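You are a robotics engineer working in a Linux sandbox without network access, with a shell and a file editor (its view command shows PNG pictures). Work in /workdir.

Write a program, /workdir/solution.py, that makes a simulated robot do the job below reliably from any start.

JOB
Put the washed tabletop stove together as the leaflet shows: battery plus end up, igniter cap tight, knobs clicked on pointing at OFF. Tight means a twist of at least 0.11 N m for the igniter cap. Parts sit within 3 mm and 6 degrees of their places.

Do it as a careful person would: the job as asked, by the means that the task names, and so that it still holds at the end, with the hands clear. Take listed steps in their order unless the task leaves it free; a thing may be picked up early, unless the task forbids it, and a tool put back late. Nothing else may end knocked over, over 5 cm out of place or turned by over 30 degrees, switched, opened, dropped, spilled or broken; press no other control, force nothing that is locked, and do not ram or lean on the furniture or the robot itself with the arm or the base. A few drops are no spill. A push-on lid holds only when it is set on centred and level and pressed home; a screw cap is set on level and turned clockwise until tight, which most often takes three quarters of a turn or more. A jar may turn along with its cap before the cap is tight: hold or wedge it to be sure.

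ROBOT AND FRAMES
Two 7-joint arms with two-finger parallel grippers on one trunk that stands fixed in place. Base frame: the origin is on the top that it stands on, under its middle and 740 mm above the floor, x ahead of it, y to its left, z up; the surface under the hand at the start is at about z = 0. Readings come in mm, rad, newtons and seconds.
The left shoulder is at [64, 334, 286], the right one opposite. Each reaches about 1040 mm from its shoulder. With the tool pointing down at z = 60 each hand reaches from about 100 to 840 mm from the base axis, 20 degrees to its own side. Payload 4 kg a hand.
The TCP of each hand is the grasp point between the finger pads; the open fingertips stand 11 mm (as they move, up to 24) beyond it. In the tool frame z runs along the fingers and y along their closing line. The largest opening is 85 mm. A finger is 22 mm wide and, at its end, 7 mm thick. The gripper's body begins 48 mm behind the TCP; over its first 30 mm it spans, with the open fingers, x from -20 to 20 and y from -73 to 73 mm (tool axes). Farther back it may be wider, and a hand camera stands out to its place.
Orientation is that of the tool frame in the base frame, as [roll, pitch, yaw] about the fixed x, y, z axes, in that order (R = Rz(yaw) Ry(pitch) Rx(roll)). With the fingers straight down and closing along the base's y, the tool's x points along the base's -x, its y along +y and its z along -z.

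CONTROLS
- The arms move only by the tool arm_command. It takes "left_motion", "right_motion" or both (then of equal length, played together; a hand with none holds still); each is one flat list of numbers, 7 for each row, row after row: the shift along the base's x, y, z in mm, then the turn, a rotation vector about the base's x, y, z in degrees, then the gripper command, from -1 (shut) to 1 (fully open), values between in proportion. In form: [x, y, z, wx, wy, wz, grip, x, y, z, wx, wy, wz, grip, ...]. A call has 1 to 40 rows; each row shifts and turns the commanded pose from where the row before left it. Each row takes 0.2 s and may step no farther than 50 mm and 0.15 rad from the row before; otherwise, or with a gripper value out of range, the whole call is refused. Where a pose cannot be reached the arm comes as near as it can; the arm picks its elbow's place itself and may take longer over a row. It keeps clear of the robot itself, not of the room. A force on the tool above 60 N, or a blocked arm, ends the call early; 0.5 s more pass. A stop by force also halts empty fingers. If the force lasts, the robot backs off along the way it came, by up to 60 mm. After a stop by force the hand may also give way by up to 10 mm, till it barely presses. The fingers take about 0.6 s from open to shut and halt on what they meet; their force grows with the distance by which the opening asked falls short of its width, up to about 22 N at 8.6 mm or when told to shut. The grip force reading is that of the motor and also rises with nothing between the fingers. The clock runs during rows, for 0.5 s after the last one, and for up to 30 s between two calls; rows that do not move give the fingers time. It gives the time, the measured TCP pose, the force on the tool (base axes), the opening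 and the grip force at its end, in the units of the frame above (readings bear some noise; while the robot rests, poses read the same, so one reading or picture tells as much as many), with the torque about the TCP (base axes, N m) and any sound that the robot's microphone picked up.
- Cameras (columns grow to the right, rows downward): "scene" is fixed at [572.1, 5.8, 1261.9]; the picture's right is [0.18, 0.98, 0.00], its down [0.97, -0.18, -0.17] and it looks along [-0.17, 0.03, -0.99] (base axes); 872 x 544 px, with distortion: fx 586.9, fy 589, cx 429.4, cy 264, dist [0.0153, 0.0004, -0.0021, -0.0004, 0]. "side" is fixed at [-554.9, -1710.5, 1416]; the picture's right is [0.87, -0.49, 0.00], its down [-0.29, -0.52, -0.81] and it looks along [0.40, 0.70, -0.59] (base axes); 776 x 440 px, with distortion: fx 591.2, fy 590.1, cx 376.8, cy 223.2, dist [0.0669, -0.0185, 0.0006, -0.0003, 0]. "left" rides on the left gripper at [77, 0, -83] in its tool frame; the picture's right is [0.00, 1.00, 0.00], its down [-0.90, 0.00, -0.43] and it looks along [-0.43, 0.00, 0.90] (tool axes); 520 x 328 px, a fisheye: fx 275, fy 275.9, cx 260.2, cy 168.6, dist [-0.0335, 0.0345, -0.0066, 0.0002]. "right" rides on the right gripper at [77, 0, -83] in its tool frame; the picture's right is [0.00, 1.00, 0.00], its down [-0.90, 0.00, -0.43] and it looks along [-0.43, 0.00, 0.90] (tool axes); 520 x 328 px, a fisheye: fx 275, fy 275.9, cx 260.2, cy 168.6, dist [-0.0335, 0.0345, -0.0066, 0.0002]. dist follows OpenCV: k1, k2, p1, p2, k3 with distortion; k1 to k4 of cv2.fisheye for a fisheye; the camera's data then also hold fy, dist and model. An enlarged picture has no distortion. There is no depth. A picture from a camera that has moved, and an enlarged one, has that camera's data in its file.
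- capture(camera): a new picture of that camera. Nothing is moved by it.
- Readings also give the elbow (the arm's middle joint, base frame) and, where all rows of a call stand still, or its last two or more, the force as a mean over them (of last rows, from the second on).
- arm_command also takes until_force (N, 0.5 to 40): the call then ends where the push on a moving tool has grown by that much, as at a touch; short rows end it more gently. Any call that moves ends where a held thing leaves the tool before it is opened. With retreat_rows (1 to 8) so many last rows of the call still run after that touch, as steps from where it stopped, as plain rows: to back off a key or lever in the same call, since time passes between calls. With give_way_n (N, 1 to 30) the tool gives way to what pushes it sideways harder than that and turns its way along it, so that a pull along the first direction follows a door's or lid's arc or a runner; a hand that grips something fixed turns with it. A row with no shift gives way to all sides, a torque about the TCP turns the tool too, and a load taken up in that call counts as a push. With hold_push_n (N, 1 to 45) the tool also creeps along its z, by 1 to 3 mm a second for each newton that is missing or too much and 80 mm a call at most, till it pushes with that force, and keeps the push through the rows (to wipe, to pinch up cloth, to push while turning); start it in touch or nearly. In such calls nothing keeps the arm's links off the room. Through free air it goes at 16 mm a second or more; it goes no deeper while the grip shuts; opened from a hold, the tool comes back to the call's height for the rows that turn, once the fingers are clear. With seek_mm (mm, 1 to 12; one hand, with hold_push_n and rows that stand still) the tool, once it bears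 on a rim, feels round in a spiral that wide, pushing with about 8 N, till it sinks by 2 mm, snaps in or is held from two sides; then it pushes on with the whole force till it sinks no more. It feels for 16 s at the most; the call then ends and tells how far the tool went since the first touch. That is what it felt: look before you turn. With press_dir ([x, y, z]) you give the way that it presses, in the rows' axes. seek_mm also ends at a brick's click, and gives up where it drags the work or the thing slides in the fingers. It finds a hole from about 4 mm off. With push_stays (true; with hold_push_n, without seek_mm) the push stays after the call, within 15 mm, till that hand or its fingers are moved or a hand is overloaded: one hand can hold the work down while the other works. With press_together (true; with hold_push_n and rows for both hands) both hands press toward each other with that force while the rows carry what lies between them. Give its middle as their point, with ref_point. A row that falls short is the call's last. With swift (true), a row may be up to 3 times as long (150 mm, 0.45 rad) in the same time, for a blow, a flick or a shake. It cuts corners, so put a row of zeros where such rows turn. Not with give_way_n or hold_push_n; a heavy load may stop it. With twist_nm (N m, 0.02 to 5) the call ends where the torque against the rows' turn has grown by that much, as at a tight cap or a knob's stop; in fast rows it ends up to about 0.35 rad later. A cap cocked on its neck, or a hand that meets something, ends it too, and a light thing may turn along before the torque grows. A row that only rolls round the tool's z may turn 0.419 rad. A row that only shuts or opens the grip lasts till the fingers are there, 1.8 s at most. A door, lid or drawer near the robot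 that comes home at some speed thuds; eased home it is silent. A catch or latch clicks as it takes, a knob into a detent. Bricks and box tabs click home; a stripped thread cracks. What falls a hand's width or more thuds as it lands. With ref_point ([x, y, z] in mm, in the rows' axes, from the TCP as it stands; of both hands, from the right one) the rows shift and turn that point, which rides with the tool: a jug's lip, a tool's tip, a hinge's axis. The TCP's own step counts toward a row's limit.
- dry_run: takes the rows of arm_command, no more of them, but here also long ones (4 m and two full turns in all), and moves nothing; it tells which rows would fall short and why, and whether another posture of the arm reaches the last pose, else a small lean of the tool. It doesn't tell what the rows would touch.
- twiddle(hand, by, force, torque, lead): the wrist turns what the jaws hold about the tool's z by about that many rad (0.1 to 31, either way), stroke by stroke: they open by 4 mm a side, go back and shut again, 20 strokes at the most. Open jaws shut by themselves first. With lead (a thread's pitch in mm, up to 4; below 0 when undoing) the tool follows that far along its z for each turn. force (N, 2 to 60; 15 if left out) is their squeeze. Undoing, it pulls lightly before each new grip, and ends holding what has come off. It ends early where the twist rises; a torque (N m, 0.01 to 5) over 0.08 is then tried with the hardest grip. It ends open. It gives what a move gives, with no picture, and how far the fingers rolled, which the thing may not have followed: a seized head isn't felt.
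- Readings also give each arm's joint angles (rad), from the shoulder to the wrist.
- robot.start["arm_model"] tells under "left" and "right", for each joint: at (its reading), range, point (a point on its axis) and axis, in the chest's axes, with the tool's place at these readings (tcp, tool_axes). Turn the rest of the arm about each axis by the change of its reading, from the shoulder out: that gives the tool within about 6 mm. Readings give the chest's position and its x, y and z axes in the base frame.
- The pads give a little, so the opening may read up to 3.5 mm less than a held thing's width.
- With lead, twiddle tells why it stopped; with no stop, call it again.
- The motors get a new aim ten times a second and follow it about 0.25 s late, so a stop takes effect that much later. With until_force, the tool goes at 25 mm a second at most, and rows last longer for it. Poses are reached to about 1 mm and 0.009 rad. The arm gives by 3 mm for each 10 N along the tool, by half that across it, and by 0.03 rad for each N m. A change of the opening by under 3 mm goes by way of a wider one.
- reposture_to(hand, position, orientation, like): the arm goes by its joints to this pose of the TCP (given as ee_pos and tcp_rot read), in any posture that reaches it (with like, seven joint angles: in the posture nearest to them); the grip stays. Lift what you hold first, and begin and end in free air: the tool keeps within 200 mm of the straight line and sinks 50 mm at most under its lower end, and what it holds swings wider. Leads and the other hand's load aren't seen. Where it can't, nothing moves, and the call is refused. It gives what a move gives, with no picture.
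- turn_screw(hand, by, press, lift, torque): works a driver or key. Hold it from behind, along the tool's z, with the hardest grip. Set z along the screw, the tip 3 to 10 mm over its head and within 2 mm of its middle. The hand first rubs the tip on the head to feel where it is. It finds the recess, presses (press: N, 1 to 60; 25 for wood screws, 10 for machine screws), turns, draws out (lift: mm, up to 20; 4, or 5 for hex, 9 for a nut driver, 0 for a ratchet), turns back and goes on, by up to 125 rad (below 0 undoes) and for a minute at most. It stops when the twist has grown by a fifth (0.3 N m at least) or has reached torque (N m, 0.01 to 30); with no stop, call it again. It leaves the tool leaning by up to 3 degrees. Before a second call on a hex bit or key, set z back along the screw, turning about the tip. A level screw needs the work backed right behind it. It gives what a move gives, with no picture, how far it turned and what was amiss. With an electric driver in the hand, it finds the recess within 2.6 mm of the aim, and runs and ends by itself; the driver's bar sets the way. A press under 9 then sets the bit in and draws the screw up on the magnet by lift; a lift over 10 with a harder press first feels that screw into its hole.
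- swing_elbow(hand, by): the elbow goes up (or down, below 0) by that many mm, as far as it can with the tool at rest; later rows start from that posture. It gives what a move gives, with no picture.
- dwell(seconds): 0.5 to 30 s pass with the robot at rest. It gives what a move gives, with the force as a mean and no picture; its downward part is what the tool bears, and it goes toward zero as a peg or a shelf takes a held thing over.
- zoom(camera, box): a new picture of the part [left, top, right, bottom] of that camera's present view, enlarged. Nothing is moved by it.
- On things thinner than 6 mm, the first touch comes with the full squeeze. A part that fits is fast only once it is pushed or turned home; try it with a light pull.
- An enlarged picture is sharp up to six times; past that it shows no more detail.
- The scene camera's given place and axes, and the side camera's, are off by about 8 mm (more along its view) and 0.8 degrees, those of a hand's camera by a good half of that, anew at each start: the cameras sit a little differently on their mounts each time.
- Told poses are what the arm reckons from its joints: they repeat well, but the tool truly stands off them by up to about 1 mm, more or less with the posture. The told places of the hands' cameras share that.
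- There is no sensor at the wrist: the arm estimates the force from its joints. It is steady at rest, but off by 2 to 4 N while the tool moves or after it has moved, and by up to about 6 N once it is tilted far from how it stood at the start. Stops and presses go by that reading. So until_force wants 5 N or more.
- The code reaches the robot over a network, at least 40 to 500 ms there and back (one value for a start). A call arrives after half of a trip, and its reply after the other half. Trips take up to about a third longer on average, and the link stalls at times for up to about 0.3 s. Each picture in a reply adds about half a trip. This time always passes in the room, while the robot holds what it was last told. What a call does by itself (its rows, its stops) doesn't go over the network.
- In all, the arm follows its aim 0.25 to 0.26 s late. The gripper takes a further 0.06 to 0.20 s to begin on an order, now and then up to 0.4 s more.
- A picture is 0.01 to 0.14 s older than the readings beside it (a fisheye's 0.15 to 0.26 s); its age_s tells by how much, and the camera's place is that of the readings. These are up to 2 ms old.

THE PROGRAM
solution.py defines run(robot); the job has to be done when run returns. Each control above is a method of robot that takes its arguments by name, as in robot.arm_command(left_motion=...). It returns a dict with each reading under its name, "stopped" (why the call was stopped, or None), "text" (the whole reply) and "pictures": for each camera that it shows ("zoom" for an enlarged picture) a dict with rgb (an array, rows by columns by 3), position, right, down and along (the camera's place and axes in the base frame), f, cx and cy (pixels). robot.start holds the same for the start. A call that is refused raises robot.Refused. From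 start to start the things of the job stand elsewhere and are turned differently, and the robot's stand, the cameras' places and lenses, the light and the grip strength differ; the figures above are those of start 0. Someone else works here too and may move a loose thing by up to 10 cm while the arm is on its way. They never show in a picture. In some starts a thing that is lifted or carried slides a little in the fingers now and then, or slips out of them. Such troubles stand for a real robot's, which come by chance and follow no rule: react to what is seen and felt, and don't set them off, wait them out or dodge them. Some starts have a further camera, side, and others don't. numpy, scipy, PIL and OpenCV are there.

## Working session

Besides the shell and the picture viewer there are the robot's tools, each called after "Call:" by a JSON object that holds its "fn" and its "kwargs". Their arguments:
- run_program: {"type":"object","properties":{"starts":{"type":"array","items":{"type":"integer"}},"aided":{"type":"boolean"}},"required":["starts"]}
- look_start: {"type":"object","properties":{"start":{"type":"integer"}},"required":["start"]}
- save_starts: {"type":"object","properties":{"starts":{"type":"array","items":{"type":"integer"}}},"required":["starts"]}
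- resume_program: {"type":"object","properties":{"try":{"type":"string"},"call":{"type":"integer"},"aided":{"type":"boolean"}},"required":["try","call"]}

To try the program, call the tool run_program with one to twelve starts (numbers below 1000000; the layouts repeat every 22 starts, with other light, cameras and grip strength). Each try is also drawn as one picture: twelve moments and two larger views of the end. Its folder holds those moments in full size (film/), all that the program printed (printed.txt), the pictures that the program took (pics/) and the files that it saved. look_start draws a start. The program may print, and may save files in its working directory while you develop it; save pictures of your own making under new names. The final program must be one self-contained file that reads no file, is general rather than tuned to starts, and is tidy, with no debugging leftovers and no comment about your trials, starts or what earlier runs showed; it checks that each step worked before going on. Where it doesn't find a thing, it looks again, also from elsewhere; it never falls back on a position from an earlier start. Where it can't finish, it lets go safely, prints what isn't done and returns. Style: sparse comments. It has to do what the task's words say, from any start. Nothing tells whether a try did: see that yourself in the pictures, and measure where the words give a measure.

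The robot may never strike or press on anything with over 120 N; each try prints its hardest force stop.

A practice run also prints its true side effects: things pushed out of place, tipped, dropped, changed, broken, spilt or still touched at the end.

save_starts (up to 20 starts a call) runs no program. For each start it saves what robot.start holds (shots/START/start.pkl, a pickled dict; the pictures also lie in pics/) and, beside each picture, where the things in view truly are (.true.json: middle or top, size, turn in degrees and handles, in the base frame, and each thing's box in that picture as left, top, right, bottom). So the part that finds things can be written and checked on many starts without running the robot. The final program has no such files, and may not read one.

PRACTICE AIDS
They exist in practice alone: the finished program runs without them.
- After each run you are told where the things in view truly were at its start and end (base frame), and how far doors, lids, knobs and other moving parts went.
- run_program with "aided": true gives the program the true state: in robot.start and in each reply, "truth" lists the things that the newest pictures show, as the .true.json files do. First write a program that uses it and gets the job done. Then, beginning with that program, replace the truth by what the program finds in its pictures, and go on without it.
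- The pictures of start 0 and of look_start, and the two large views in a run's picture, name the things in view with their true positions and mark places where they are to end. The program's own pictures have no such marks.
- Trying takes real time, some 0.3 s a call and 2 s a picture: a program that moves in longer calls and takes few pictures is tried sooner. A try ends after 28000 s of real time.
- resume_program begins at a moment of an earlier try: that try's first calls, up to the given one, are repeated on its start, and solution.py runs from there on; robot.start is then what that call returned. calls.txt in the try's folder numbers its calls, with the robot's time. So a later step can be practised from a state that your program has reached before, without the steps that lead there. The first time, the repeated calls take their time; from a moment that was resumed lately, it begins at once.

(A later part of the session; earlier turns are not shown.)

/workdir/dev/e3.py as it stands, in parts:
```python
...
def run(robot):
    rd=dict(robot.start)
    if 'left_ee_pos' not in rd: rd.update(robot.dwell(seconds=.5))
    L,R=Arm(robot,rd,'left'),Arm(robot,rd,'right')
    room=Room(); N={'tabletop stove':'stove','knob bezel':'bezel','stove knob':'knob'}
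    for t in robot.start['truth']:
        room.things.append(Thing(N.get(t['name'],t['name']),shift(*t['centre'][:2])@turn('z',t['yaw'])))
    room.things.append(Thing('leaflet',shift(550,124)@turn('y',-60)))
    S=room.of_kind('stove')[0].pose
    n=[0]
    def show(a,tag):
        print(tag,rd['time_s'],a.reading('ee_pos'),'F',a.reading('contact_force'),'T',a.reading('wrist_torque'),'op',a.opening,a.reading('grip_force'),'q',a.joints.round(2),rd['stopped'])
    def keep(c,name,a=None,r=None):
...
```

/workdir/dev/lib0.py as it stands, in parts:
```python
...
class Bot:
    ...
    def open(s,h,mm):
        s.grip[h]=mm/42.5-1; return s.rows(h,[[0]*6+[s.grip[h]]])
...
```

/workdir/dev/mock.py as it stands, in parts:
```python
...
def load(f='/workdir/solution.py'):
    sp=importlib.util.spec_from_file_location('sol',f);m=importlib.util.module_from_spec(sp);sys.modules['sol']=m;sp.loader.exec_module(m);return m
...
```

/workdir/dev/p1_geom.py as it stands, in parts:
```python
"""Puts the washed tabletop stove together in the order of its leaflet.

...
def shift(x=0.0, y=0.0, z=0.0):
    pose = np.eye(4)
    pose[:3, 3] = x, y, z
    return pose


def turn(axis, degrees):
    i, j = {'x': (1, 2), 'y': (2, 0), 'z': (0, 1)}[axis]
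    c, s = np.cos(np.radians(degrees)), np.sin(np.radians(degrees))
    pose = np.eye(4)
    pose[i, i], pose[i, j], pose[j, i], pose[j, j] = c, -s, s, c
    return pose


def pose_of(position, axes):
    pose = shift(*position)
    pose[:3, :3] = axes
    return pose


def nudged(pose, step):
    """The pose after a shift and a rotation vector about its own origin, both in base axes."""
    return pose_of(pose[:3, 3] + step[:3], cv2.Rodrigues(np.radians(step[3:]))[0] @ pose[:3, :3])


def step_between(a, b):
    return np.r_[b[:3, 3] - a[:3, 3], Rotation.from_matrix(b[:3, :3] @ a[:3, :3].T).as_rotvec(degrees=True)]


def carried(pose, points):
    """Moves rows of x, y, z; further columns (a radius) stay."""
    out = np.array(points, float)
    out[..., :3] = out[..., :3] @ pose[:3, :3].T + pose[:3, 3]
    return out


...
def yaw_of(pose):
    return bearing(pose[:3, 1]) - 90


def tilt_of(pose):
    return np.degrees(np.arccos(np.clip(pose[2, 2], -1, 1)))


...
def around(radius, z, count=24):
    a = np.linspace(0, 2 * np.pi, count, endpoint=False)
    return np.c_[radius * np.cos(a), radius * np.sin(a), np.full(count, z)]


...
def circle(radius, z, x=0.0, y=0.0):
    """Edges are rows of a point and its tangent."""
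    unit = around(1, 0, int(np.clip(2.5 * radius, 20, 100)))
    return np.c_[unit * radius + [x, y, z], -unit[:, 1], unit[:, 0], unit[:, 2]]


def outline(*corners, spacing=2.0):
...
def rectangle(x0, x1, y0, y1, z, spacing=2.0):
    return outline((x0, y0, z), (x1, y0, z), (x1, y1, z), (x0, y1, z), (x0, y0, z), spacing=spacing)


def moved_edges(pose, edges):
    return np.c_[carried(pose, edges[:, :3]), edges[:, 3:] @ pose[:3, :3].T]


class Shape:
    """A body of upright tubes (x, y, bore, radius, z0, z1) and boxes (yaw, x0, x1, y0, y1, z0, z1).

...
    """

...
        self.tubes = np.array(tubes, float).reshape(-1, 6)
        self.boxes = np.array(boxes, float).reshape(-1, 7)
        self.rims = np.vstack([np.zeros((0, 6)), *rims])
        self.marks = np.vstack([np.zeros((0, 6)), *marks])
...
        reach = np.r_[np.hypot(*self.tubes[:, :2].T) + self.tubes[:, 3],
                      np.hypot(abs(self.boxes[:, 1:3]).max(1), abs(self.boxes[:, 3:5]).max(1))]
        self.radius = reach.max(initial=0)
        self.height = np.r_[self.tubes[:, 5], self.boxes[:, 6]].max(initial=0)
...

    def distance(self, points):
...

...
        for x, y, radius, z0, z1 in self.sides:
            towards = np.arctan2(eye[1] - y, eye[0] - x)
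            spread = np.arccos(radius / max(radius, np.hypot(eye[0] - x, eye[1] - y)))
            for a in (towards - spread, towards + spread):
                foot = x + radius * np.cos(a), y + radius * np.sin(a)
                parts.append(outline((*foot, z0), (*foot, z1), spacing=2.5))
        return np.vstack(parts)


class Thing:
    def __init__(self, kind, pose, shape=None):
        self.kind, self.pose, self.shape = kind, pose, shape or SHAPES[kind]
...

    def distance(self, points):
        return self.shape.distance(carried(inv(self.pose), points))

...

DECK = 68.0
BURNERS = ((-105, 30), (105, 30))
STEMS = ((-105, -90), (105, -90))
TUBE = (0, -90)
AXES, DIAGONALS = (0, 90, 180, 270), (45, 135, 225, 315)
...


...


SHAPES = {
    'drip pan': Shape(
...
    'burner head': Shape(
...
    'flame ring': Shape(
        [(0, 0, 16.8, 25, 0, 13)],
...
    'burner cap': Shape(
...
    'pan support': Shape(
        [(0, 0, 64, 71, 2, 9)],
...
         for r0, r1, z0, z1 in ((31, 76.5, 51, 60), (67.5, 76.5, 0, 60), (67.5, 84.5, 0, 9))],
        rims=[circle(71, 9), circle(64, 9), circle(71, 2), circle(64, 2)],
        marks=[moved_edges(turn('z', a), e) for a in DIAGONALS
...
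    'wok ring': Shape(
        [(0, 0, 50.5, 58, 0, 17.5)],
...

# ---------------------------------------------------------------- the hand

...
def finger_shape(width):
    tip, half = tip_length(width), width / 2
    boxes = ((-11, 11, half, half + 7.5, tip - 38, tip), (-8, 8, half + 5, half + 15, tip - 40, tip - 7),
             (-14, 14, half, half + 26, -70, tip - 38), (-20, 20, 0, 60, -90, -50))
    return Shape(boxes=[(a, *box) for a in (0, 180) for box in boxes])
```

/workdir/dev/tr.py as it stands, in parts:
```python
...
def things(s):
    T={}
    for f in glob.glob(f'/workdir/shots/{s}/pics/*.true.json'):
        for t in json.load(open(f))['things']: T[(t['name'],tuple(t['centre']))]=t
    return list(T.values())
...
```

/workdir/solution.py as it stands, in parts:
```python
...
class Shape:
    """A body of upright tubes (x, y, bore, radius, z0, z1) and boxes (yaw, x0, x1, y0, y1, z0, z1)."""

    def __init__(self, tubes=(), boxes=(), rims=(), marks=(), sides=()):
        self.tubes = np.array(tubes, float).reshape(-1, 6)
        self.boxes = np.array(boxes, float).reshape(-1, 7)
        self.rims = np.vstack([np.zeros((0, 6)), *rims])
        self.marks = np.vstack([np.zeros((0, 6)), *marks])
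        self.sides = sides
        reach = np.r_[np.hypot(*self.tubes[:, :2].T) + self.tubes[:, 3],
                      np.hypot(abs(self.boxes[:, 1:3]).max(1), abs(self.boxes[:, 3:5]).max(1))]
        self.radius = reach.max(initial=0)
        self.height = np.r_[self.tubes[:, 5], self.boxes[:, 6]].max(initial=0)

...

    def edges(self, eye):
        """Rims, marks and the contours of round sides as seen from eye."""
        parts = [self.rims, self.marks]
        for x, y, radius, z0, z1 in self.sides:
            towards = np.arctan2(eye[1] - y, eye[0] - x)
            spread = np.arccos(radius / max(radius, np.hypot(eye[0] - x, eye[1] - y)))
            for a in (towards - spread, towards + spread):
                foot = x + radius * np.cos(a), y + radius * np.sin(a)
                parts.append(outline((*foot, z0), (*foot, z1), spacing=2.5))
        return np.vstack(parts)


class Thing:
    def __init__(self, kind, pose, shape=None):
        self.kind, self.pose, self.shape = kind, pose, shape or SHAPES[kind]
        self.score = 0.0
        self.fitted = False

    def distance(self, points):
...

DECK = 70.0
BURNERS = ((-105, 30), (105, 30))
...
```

View /workdir/pics/m.png

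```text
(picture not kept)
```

```bash
cd /workdir; python3 - <<'E'
s=open('dev/p1_geom.py').read()
a=s.index("DECK = 70.0"); b=s.index("# ---------------------------------------------------------------- the hand")
s=s[:a]+'''DECK = 68.0
BURNERS = ((-105, 30), (105, 30))
STEMS = ((-105, -90), (105, -90))
TUBE = (0, -90)
AXES, DIAGONALS = (0, 90, 180, 270), (45, 135, 225, 315)
PEGS = [carried(shift(*burner) @ turn('z', 45), [r, side, 0])[:2]
        for burner in BURNERS for r in (-78, 78) for side in (-6.6, 6.6)]


def spokes(angles, radii, z):
    return np.array([carried(turn('z', a), [r, 0, z]) for a in angles for r in radii])


SHAPES = {
    'drip pan': Shape(
        [(0, 0, 31, 62, 0, 4), (0, 0, 58.5, 62, 0, 16)],
        rims=[circle(62, 16), circle(62, 0), circle(31, 4), circle(31, 0)],
        paints=[('dark', around(38, 4)), ('dark', around(50, 4))]),
    'burner head': Shape(
        [(0, 0, 8.4, 25, 0, 20), (0, 0, 9, 15.5, 20, 25)],
        rims=[circle(25, 20), circle(25, 0), circle(10, 25), circle(16, 20)],
        marks=[outline((-4.9, -24.5, 20), (-4.9, -17.4, 20), (4.9, -17.4, 20), (4.9, -24.5, 20), spacing=1)],
        paints=[('grey', around(21, 20)), ('grey', around(12.5, 25))]),
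    'flame ring': Shape(
        [(0, 0, 16.8, 25, 0, 13)],
        rims=[circle(25, 13), circle(17.65, 13), circle(16.8, 0)],
        paints=[('brass', around(21.3, 13))]),
    'burner cap': Shape(
        [(0, 0, 0, 25.7, 6, 11.5), (0, 0, 0, 24, 6, 12), (0, 0, 0, 16, 0, 6)],
        rims=[circle(25.7, 11.5), circle(25.8, 6)],
        paints=[('dark', around(18, 12)), ('dark', around(5, 12))]),
    'pan support': Shape(
        [(0, 0, 64, 71, 2, 9)],
        [(a, r0, r1, -3, 3, z0, z1) for a in DIAGONALS
         for r0, r1, z0, z1 in ((31, 76.5, 51, 60), (67.5, 76.5, 0, 60), (67.5, 84.5, 0, 9))],
        rims=[circle(71, 9), circle(64, 9), circle(71, 2), circle(64, 2)],
        marks=[moved_edges(turn('z', a), e) for a in DIAGONALS
               for e in (rectangle(31, 76.5, -3, 3, 60), rectangle(77, 84.5, -3, 3, 9))],
        paints=[('dark', around(67.5, 9, 48))], mark_paints=[('dark', spokes(DIAGONALS, range(34, 76, 5), 60))]),
    'wok ring': Shape(
        [(0, 0, 50.5, 58, 0, 17.5)],
        [(a, r0, r1, -2.7, 2.7, z0, z1) for a in AXES for r0, r1, z0, z1 in ((53, 61, 17, 28), (57, 65, 28, 40))],
        rims=[circle(58, 17.5), circle(50.5, 17.5), circle(58, 0), circle(50.5, 0)],
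        marks=[moved_edges(turn('z', a), outline((58, -2.7, 18), (65, -2.7, 39.5), (65, 2.7, 39.5), (58, 2.7, 18)))
               for a in AXES],
        paints=[('dark', around(54, 17.5, 48))], mark_paints=[('dark', spokes(AXES, (60, 62, 64), 40))]),
    'battery': Shape(
        [(0, 0, 0, 7, 0, 48.7), (0, 0, 0, 2.7, 48.7, 50.5)],
        rims=[circle(7, 48.7), circle(7, 34), circle(7, 0), circle(2.7, 50.5)], sides=[(0, 0, 7, 0, 48.7)],
        paints=[('green', np.vstack([around(7, z, 12) for z in (5, 12, 19, 25, 30)])),
                ('bare', np.vstack([around(7, 39, 12), around(7, 45, 12), around(5, 48.7, 12)]))]),
    'holder': Shape(
        [(0, 0, 0, 19, 0, 4), (0, 0, 7.5, 11, 4, 18)],
        rims=[circle(19, 4), circle(11, 18), circle(7.5, 18)],
        paints=[('grey', around(15.5, 4))]),
    'igniter cap': Shape(
        [(0, 0, 0, 16, 0, 27.5), (0, 0, 0, 9.5, 27.5, 30)],
        rims=[circle(16, 27.5), circle(16, 0), circle(10, 29)], sides=[(0, 0, 16.2, 0, 27)],
        paints=[('red', around(6, 30)), ('dark', around(13.3, 27.5))]),
    'bezel': Shape(
        [(0, 0, 8.7, 23, 0, 9)],
        rims=[circle(23, 9), circle(9.6, 9)],
        paints=[('mirror', around(16, 9))]),
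    'knob': Shape(
        [(0, 0, 0, 18, 0, 12)], [(0, -4.5, 4.5, -17, 17, 12, 28)],
        rims=[circle(18, 12), circle(18, 0)],
        marks=[rectangle(-1.4, 1.4, 3, 15.3, 28.1, spacing=0.7)],
        paints=[('red', around(13, 12.5))], mark_paints=[('pale', spokes([90], range(5, 14), 28.1))]),
    'burner': Shape(
        [(0, 0, 0, 30, DECK, 72), (0, 0, 0, 8, DECK, 90)],
        rims=[circle(29, 73), circle(30, DECK), circle(6, 91)], sides=[(0, 0, 8, 73, 88)],
        paints=[('pale', around(19, 73))]),
    'stove': Shape(
        [t for x, y in BURNERS for t in ((x, y, 0, 30, DECK, 72), (x, y, 0, 8, DECK, 90),
                                         (x, y - 22.5, 0, 2.5, DECK, 92))]
        + [t for x, y in STEMS for t in ((x, y, 0, 8, DECK, 77), (x, y, 0, 3, DECK, 86))]
        + [(*TUBE, 8, 11, DECK, 90)],
        [(0, -210, 210, -125, 125, 0, DECK)],
        marks=[rectangle(-210, 210, -125, 125, DECK, spacing=8), circle(11, 90, *TUBE), circle(11, DECK, *TUBE)]
        + [circle(r, z, x, y) for x, y in BURNERS for r, z in ((28.5, 73), (30, DECK), (6, 91), (8, 73))]
        + [circle(r, z, x, y) for x, y in STEMS for r, z in ((8, DECK), (7, 77.4), (2, 87))]
        + [circle(2.6, DECK, x, y)[::2] for x, y in PEGS],
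        sides=[(x, y, 8, 73, 88) for x, y in BURNERS] + [(x, y, 3, 78, 85) for x, y in STEMS]
        + [(*TUBE, 11, DECK, 90)]),
    'leaflet': Shape(boxes=[(0, 0, 297, -210, 210, -4, 0)], marks=[rectangle(0, 297, -210, 210, 0, spacing=8)]),
}


'''+s[b:]
s=s.replace("""    def __init__(self, tubes=(), boxes=(), rims=(), marks=(), sides=()):""","""    def __init__(self, tubes=(), boxes=(), rims=(), marks=(), sides=(), paints=(), mark_paints=()):""")
s=s.replace("""        self.sides = sides
""","""        self.sides, self.paints, self.mark_paints = sides, list(paints), list(mark_paints)
""")
s=s.replace('''    """A body of upright tubes (x, y, bore, radius, z0, z1) and boxes (yaw, x0, x1, y0, y1, z0, z1)."""
''','''    """A body of upright tubes (x, y, bore, radius, z0, z1) and boxes (yaw, x0, x1, y0, y1, z0, z1).

    Rims, sides and paints look the same at any yaw; marks and mark paints show the yaw.
    """
''')
s=s.replace('''    def edges(self, eye):
        """Rims, marks and the contours of round sides as seen from eye."""
        parts = [self.rims, self.marks]
''','''    def edges(self, eye=(0, 0), marks=True):
        parts = [self.rims, self.marks] if marks else [self.rims]
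''')
open('dev/p1_geom.py','w').write(s)
E
cat > dev/p2_vision.py <<'E'


# ---------------------------------------------------------------- vision

ON_LEVEL = (10, 10, 0.3, 0.01, 0.01, 10)
RAY_STEPS = np.array([2.5, 4.5, 7, 10, 13, 17, 21, 26, 31, 37, 43, 50, 58, 67, 77, 88, 100, 115, 135, 160])


def ramp(value, low, high):
    return np.clip((value - low) / (high - low), 0, 1)


def colour_match(name, tone):
    """How well log colours, taken against the table's colour, match a named paint."""
    warm, yellow, light = tone[..., 0] - tone[..., 1], tone[..., 1] - tone[..., 2], tone.mean(-1)
    if name == 'red':
        return ramp(warm, 0.2, 0.4)
    if name == 'green':
        return ramp(warm, -0.38, -0.55)
    if name == 'bare':
        return ramp(warm, -0.6, -0.42)
    if name == 'brass':
        return ramp(yellow, 0.15, 0.35) * ramp(warm, 0.25, 0.1)
    if name == 'dark':
        return ramp(tone[..., 0], -0.45, -0.75) * ramp(warm, 0.3, 0.1)
    if name == 'pale':
        return ramp(warm, 0.25, 0) * ramp(light, -1, -0.6)
    neutral = ramp(warm + yellow, -0.1, -0.3)
    return neutral * ramp(light, -0.8, -0.5) if name == 'grey' else 0.4 + 0.6 * neutral


def directions(log_picture):
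    """Edge normals as unit vectors of the doubled angle, fading where the picture is flat."""
    gx, gy = (cv2.Sobel(log_picture, cv2.CV_32F, *d, scale=1 / 8) for d in ((1, 0), (0, 1)))
    ones = np.ones(3, np.float32)
    xx, yy, xy = (gx * gx) @ ones, (gy * gy) @ ones, (gx * gy) @ ones
    return np.dstack([xx - yy, 2 * xy]) / (xx + yy + 0.07 ** 2)[..., None]


def doubled(normals):
    return np.stack([normals[..., 0] ** 2 - normals[..., 1] ** 2, 2 * normals[..., 0] * normals[..., 1]], -1)


def sample(picture, pixels):
    grid = np.atleast_2d(pixels.astype(np.float32).reshape(len(pixels), -1, 2))
    values = cv2.remap(picture, grid, None, cv2.INTER_LINEAR, borderMode=cv2.BORDER_REPLICATE)
    return values.reshape(*pixels.shape[:-1], -1)


class View:
    """An enlarged picture, which is free of distortion."""

    def __init__(self, camera, picture, holder, blockers=()):
        self.camera, self.holder, self.blockers = camera, holder, list(blockers)
        self.f, self.centre = picture['f'], np.array([picture['cx'], picture['cy']])
        self.rgb = cv2.GaussianBlur(picture['rgb'].astype(np.float32), (0, 0), 0.7)
        self.size = np.array(self.rgb.shape[1::-1])
        self.log = np.log(self.rgb + 12)

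    @property
    def pose(self):
        return self.holder @ self.camera.mount

    def project(self, points):
        q = carried(inv(self.pose), points)
        return q[..., :2] / np.maximum(q[..., 2:], 1) * self.f + self.centre

    def normals(self, points, tangents):
        along = self.project(points + 0.1 * tangents) - self.project(points)
        return along[..., ::-1] * [1, -1] / (norm(along, axis=-1, keepdims=True) + 1e-9)

    def inside(self, points, margin=4):
        pixels = self.project(points)
        return ((pixels > margin) & (pixels < self.size - 1 - margin)).all(-1)

    def scale(self, point):
        """Pixels for each mm at that point."""
        return self.f / max(30, carried(inv(self.pose), point)[2])

    def onto_level(self, points, z):
        eye = self.pose[:3, 3]
        return eye + (points - eye) * (z - eye[2]) / (points[..., 2:] - eye[2])

    def unhidden(self, points, things):
        towards = self.pose[:3, 3] - points
        towards /= norm(towards, axis=1, keepdims=True)
        probes = points[:, None] + towards[:, None] * RAY_STEPS[:, None]
        free = np.ones(probes.shape[:2], bool)
        for thing in things:
            near = (norm(probes - thing.middle(), axis=2) < thing.shape.reach) & free.all(1, keepdims=True)
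            if near.any():
                free[near] = thing.distance(probes[near]) > (1.5 if thing.kind == 'fingers' else -0.25)
        return free.all(1)

    def own_edges(self, thing, marks=True):
        eye = carried(inv(thing.pose), self.pose[:3, 3])
        edges = moved_edges(thing.pose, thing.shape.edges(eye, marks))
        return edges[self.unhidden(edges[:, :3], [thing])]

    def in_sight(self, points, others=()):
        seen = self.inside(points)
        seen[seen] = self.unhidden(points[seen], [*self.blockers, *others])
        return seen

    def edge_offsets(self, edges, reach):
        """For each model edge point: how many pixels off the nearest clear edge lies, and how clear it is."""
        pixels, normals = self.project(edges[:, :3]), self.normals(edges[:, :3], edges[:, 3:])
        steps = np.arange(-reach - 1.5, reach + 1.6, 0.5)
        line = pixels[:, None] + normals[:, None] * steps[:, None]
        sideways = (normals[:, ::-1] * [1, -1])[:, None]
        left, middle, right = (sample(self.rgb, line + k * sideways) for k in (-1, 0, 1))
        profile = (left + middle + right) / 3
        slope = norm(profile[:, 2:] - profile[:, :-2], axis=2)
        across = norm(right - left, axis=2)[:, 2:-2] / 2
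        inner, steps = slope[:, 1:-1], steps[2:-2]
        peaks = (inner >= slope[:, :-2]) & (inner > slope[:, 2:]) & (across < 0.55 * inner + 1)
        clear = peaks * ramp(inner / (profile[:, 2:-2].mean(2) + 40), 0.025, 0.25) ** 0.5
        rows, best = np.arange(len(edges)), (clear * np.exp(-0.7 * (steps / reach) ** 2)).argmax(1)
        a, b, c = (slope[rows, best + k] for k in range(3))
        return steps[best] + 0.25 * np.clip((a - c) / (a - 2 * b + c - 1e-9), -1, 1), clear[rows, best], normals


def fit(views, things, spread, slack, others=(), camera_spread=(1e-4,) * 6):
    """Moves the things as one, and the camera on its mount, till their edges lie on the pictures' edges.

    The spreads tell how unsure each of the six freedoms is; slack is how many mm the edges may be off.
    """
    prior = 1 / np.r_[spread, camera_spread].astype(float) ** 2
    total, seen = np.zeros(12), {}
    for stage, share in enumerate((1, 0.6, 0.35, 0.15, 0)):
        origin, rows = things[0].pose, []
        for view in views:
            if stage in (0, 3):
                parts = [(t, view.own_edges(t)) for t in things]
                seen[view] = moved_edges(inv(origin), np.vstack(
                    [e[view.in_sight(e[:, :3], [o for o in (*things, *others) if o is not t])] for t, e in parts]))
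            edges = moved_edges(origin, seen[view])
            if len(edges) < 8:
                continue
            reach = max(2.0, share * slack * view.scale(edges[:, :3].mean(0)))
            offsets, clear, normals = view.edge_offsets(edges, reach)
            q = carried(inv(view.pose), edges[:, :3])
            local = np.c_[normals, -(normals * q[:, :2]).sum(1) / q[:, 2]] * view.f / q[:, 2:]
            pull = local @ view.pose[:3, :3].T
            rows.append(np.c_[pull, np.radians(np.cross(edges[:, :3] - origin[:3, 3], pull)),
                              -local, -np.radians(np.cross(q, local)), offsets, clear, np.full(len(q), reach)])
        if not rows:
            return
        rows = np.vstack(rows)
        jacobian, (offsets, clear, reach) = rows[:, :12], rows[:, 12:].T
        step = np.zeros(12)
        for i in range(6):
            weights = 0.15 * clear / (1 + ((offsets - jacobian @ step) / np.maximum(1, reach * 0.7 ** i)) ** 2) ** 2
            step = np.linalg.solve(jacobian.T * weights @ jacobian + np.diag(prior),
                                   jacobian.T * weights @ offsets - prior * total)
        total += step
        for t in things:
            t.pose = nudged(origin, step[:6]) @ inv(origin) @ t.pose
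        views[0].camera.mount = views[0].camera.mount @ nudged(shift(), step[6:])


def appraise(view, thing, others=()):
    """From 0 to 1, how well the picture shows the thing in its pose."""
    edges = view.own_edges(thing)
    seen = view.in_sight(edges[:, :3], others)
    if seen.sum() < 12:
        return 0.0
    allowed = max(1.0, 0.45 * view.scale(thing.middle()))
    offsets, clear, _ = view.edge_offsets(edges[seen], allowed + 0.5)
    score = np.mean(ramp(clear, 0, 0.4) * (abs(offsets) < allowed)) * ramp(seen.mean(), 0.1, 0.45)
    for name, points in thing.shape.paints:
        points = carried(thing.pose, points)
        points = points[view.in_sight(points, [thing, *others])]
        if len(points):
            tones = sample(view.log, view.project(points)) - view.camera.table_tone
            score *= 0.15 + 0.85 * ramp(colour_match(name, tones).mean(), 0.1, 0.65)
    return float(score)


def likely_places(view, thing, reach, count):
    """Poses, shifted on the level by up to reach, in which the thing's rims and paints match best."""
    edges = view.own_edges(thing, marks=False)
    anchor = np.r_[thing.middle()[:2], np.median(edges[:, 2])]
    cell = max(0.7, reach / 280)
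    half = int((reach + thing.shape.reach) / cell)
    to_base = np.array([[cell, 0, anchor[0] - half * cell], [0, cell, anchor[1] - half * cell],
                        [0, 0, anchor[2]], [0, 0, 1]])
    lens = np.array([[view.f, 0, view.centre[0]], [0, view.f, view.centre[1]], [0, 0, 1]])
    smooth = cv2.GaussianBlur(view.log, (0, 0), 0.5 * cell * view.scale(anchor))
    level = cv2.warpPerspective(smooth - view.camera.table_tone.astype(np.float32),
                                lens @ inv(view.pose)[:3] @ to_base, (2 * half + 1,) * 2,
                                flags=cv2.INTER_LINEAR | cv2.WARP_INVERSE_MAP)

    def correlate(picture, points, weights):
        cells = np.round((view.onto_level(points, anchor[2]) - anchor)[:, :2] / cell).astype(int)
        size = abs(cells).max()
        kernel = np.zeros((2 * size + 1,) * 2, np.float32)
        np.add.at(kernel, (cells[:, 1] + size, cells[:, 0] + size), weights / len(points))
        return cv2.filter2D(picture.astype(np.float32), -1, kernel, borderType=cv2.BORDER_CONSTANT)

    along = (view.onto_level(edges[:, :3] + 0.1 * edges[:, 3:], anchor[2]) - view.onto_level(edges[:, :3], anchor[2]))
    wanted, found = -doubled(along / (norm(along, axis=1, keepdims=True) + 1e-9)), directions(level)
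    match = np.maximum(sum(correlate(found[..., i], edges[:, :3], wanted[:, i]) for i in (0, 1)), 0)
    for name, points in thing.shape.paints:
        points = carried(thing.pose, points)
        points = points[view.unhidden(points, [thing])]
        if len(points):
            match *= 0.3 + 0.7 * correlate(colour_match(name, level), points, 1.0)
    match = cv2.GaussianBlur(match, (0, 0), 0.7)
    rows, columns = np.nonzero((match == cv2.dilate(match, np.ones((9, 9)))) & (match > 0.12))
    places = []
    for i in np.argsort(-match[rows, columns]):
        offset = cell * (columns[i] - half), cell * (rows[i] - half)
        if len(places) < count and max(map(abs, offset)) <= reach:
            places.append((match[rows[i], columns[i]], shift(*offset) @ thing.pose))
    return places


def best_marked(view, shape, poses):
    """Of these poses, the one whose marks show best."""
    poses = np.array(poses)

    def placed(points, origin=1):
        return points @ poses[:, :3, :3].transpose(0, 2, 1) + origin * poses[:, None, :3, 3]

    points = placed(shape.marks[:, :3])
    wanted = doubled(view.normals(points, placed(shape.marks[:, 3:], 0)))
    found = directions(cv2.GaussianBlur(view.log, (0, 0), max(0.3, 0.4 * view.scale(points[0].mean(0)))))
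    scores = ((sample(found, view.project(points)) * wanted).sum(2) * view.inside(points)).mean(1)
    for name, spots in shape.mark_paints:
        tones = sample(view.log, view.project(placed(spots))) - view.camera.table_tone
        scores += 0.5 * colour_match(name, tones).mean(1)
    return poses[scores.argmax()]


def find(view, kind, poses, reach, count=1, others=(), spread=ON_LEVEL):
    """Things of that kind near any of these poses, the best first."""
    places = [place for pose in poses for place in likely_places(view, Thing(kind, pose), reach, count + 1)]
    found = []
    for _, pose in sorted(places, key=lambda place: -place[0])[:count + len(poses[:3])]:
        thing = Thing(kind, pose)
        if len(thing.shape.marks):
            rims_only = Thing(kind, pose, Shape(thing.shape.tubes, rims=[thing.shape.rims]))
            fit([view], [rims_only], spread, 2.5, others)
            thing.pose = best_marked(view, thing.shape, [rims_only.pose @ turn('z', a) for a in range(360)])
        fit([view], [thing], spread, 2.5, others)
        thing.score, thing.view = appraise(view, thing, others), view
        found.append(thing)
    return sorted(found, key=lambda t: -t.score)
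E
python3 - <<'E'
s=open('/workdir/dev/p1_geom.py').read()
s=s.replace("""        self.height = np.r_[self.tubes[:, 5], self.boxes[:, 6]].max(initial=0)
""","""        self.height = np.r_[self.tubes[:, 5], self.boxes[:, 6]].max(initial=0)
        self.reach = np.hypot(self.radius, self.height / 2 - self.boxes[:, 5].min(initial=0)) + 2
""").replace("""        self.score = 0.0
        self.fitted = False
""","""        self.score, self.view, self.fitted = 0.0, None, False
""")
open('/workdir/dev/p1_geom.py','w').write(s)
E
cat > dev/vt.py <<'E'
import pickle,glob,sys,time
exec(open('/workdir/dev/p1_geom.py').read()+open('/workdir/dev/p2_vision.py').read())
np.set_printoptions(precision=2,suppress=True,linewidth=170)
N={'tabletop stove':'stove','knob bezel':'bezel','stove knob':'knob'}
MOUNT=shift(77,0,-83)@turn('y',-25.45)@turn('z',90)
class Cam:
    def __init__(s,m=None): s.mount=shift() if m is None else m.copy(); s.table_tone=np.log(np.array([150,105,70.])+12)
def told(d): return pose_of(d['position'],np.array([d['right'],d['down'],d['along']]).T)
def wood(v):
    t=v.log[::4,::4].reshape(-1,3);w=t[:,0]-t[:,1];y=t[:,1]-t[:,2];m=(w>.15)&(w<.6)&(y>.12)&(y<.7)
    return np.median(t[m],0) if m.sum()>200 else None
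def hv(f,cam=None):
    f=glob.glob(f+'*.png')[0][:-4];d=pickle.load(open(f+'.pkl','rb'));d['rgb']=cv2.imread(f+'.png')[...,::-1]
    tool=d['tool'] if 'tool' in d else pose_of(d['tcp'],d['Rt'])
    v=View(cam or Cam(MOUNT),d,tool,[Thing('fingers',tool,finger_shape(min(85,d['opening'])))]);v.d=d;v.name=f
    return v
def draw(v,things,others=(),k=1,gam=.7,label=True):
    im=cv2.resize(((np.clip(v.rgb,0,255)/255.)**gam*255).astype('u1'),None,fx=k,fy=k,interpolation=cv2.INTER_CUBIC)
    for t in things:
        e=v.own_edges(t);e=e[v.in_sight(e[:,:3],[o for o in others if o is not t])]
        if not len(e): continue
        al=max(1,.45*v.scale(t.middle()));o,c,_=v.edge_offsets(e,al+.5)
        for u,g in zip(v.project(e[:,:3]),(abs(o)<al)&(c>.2)):
            cv2.circle(im,tuple(np.round(((u+.5)*k-.5)*16).astype(int).tolist()),10,(0,255,0) if g else (255,0,255),-1,cv2.LINE_AA,4)
        if label: cv2.putText(im,'%s %.2f'%(t.kind.split()[-1],t.score),tuple((v.project(t.middle())*k+[15,-15]).astype(int).tolist()),0,.45,(0,255,255),1)
    return im
def grid(ims,cols,out='/workdir/pics/m.png'):
    H=max(i.shape[0] for i in ims);W=max(i.shape[1] for i in ims);ims=[np.pad(i,((0,H-i.shape[0]),(0,W-i.shape[1]),(0,0))) for i in ims]
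    while len(ims)%cols: ims.append(0*ims[0])
    cv2.imwrite(out,np.vstack([np.hstack(ims[i:i+cols]) for i in range(0,len(ims),cols)])[...,::-1])
def desc(t): return '%-12s %s yaw %.1f tilt %.1f score %.2f'%(t.kind,t.pose[:3,3].round(1),yaw_of(t.pose),tilt_of(t.pose),t.score)
E
cat > dev/t1.py <<'E'
from vt import *
B=lambda i,c:hv('/workdir/runs/006_start0/z_%03d'%i,c)
for ids in ((7,9,11,13,15),(7,9,11),(9,11,13),(7,13,15),(9,11,15),(7,9),(9,11)):
    c=Cam(MOUNT);vs=[B(i,c) for i in ids]
    if len(ids)==5:
        for v in vs: print(v.holder[:3,3],round(yaw_of(v.holder)))
    st=Thing('stove',shift(329,124)@turn('z',-89));t0=time.time()
    for sl in (8,3): fit(vs,[st],(10,10,.01,.01,.01,2),sl,camera_spread=(5,5,7,.5,.5,.5))
    print(ids,desc(st),step_between(MOUNT,c.mount),[round(appraise(v,st),2) for v in vs],round(time.time()-t0,2))
E
cd dev; python3 t1.py
```

```text
[362.3 234.8 136.3] 20
[362.2 234.4 137. ] -260
[362.3 234.8 136.6] -180
[362.1 234.8 137. ] -100
[362.4 234.8 136.9] -40
(7, 9, 11, 13, 15) stove        [328.6 124.1   0. ] yaw -88.9 tilt 0.0 score 0.00 [-2.17 -1.09  5.53  0.34 -0.34  0.01] [0.89, 0.81, 0.68, 0.66, 0.67] 0.36
(7, 9, 11) stove        [328.6 124.2   0. ] yaw -88.9 tilt 0.0 score 0.00 [-2.31 -0.89  5.5   0.4  -0.31  0.02] [0.89, 0.82, 0.68] 0.18
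(9, 11, 13) stove        [328.7 124.1   0. ] yaw -88.8 tilt 0.0 score 0.00 [-1.96 -0.73  5.53  0.45 -0.37  0.02] [0.82, 0.68, 0.66] 0.21
(7, 13, 15) stove        [328.4 124.    0. ] yaw -88.9 tilt 0.0 score 0.00 [-2.1  -1.48  5.3   0.23 -0.35  0.02] [0.89, 0.67, 0.67] 0.2
(9, 11, 15) stove        [328.7 124.1   0. ] yaw -88.9 tilt 0.0 score 0.00 [-2.3  -1.03  5.65  0.35 -0.29  0.02] [0.82, 0.68, 0.68] 0.21
(7, 9) stove        [328.5 124.3   0. ] yaw -88.9 tilt 0.0 score 0.00 [-2.12 -0.81  5.43  0.38 -0.37  0.01] [0.89, 0.82] 0.12
(9, 11) stove        [328.9 124.1   0. ] yaw -88.8 tilt 0.0 score 0.00 [-2.04 -0.89  5.52  0.44 -0.33  0.02] [0.83, 0.69] 0.12
```

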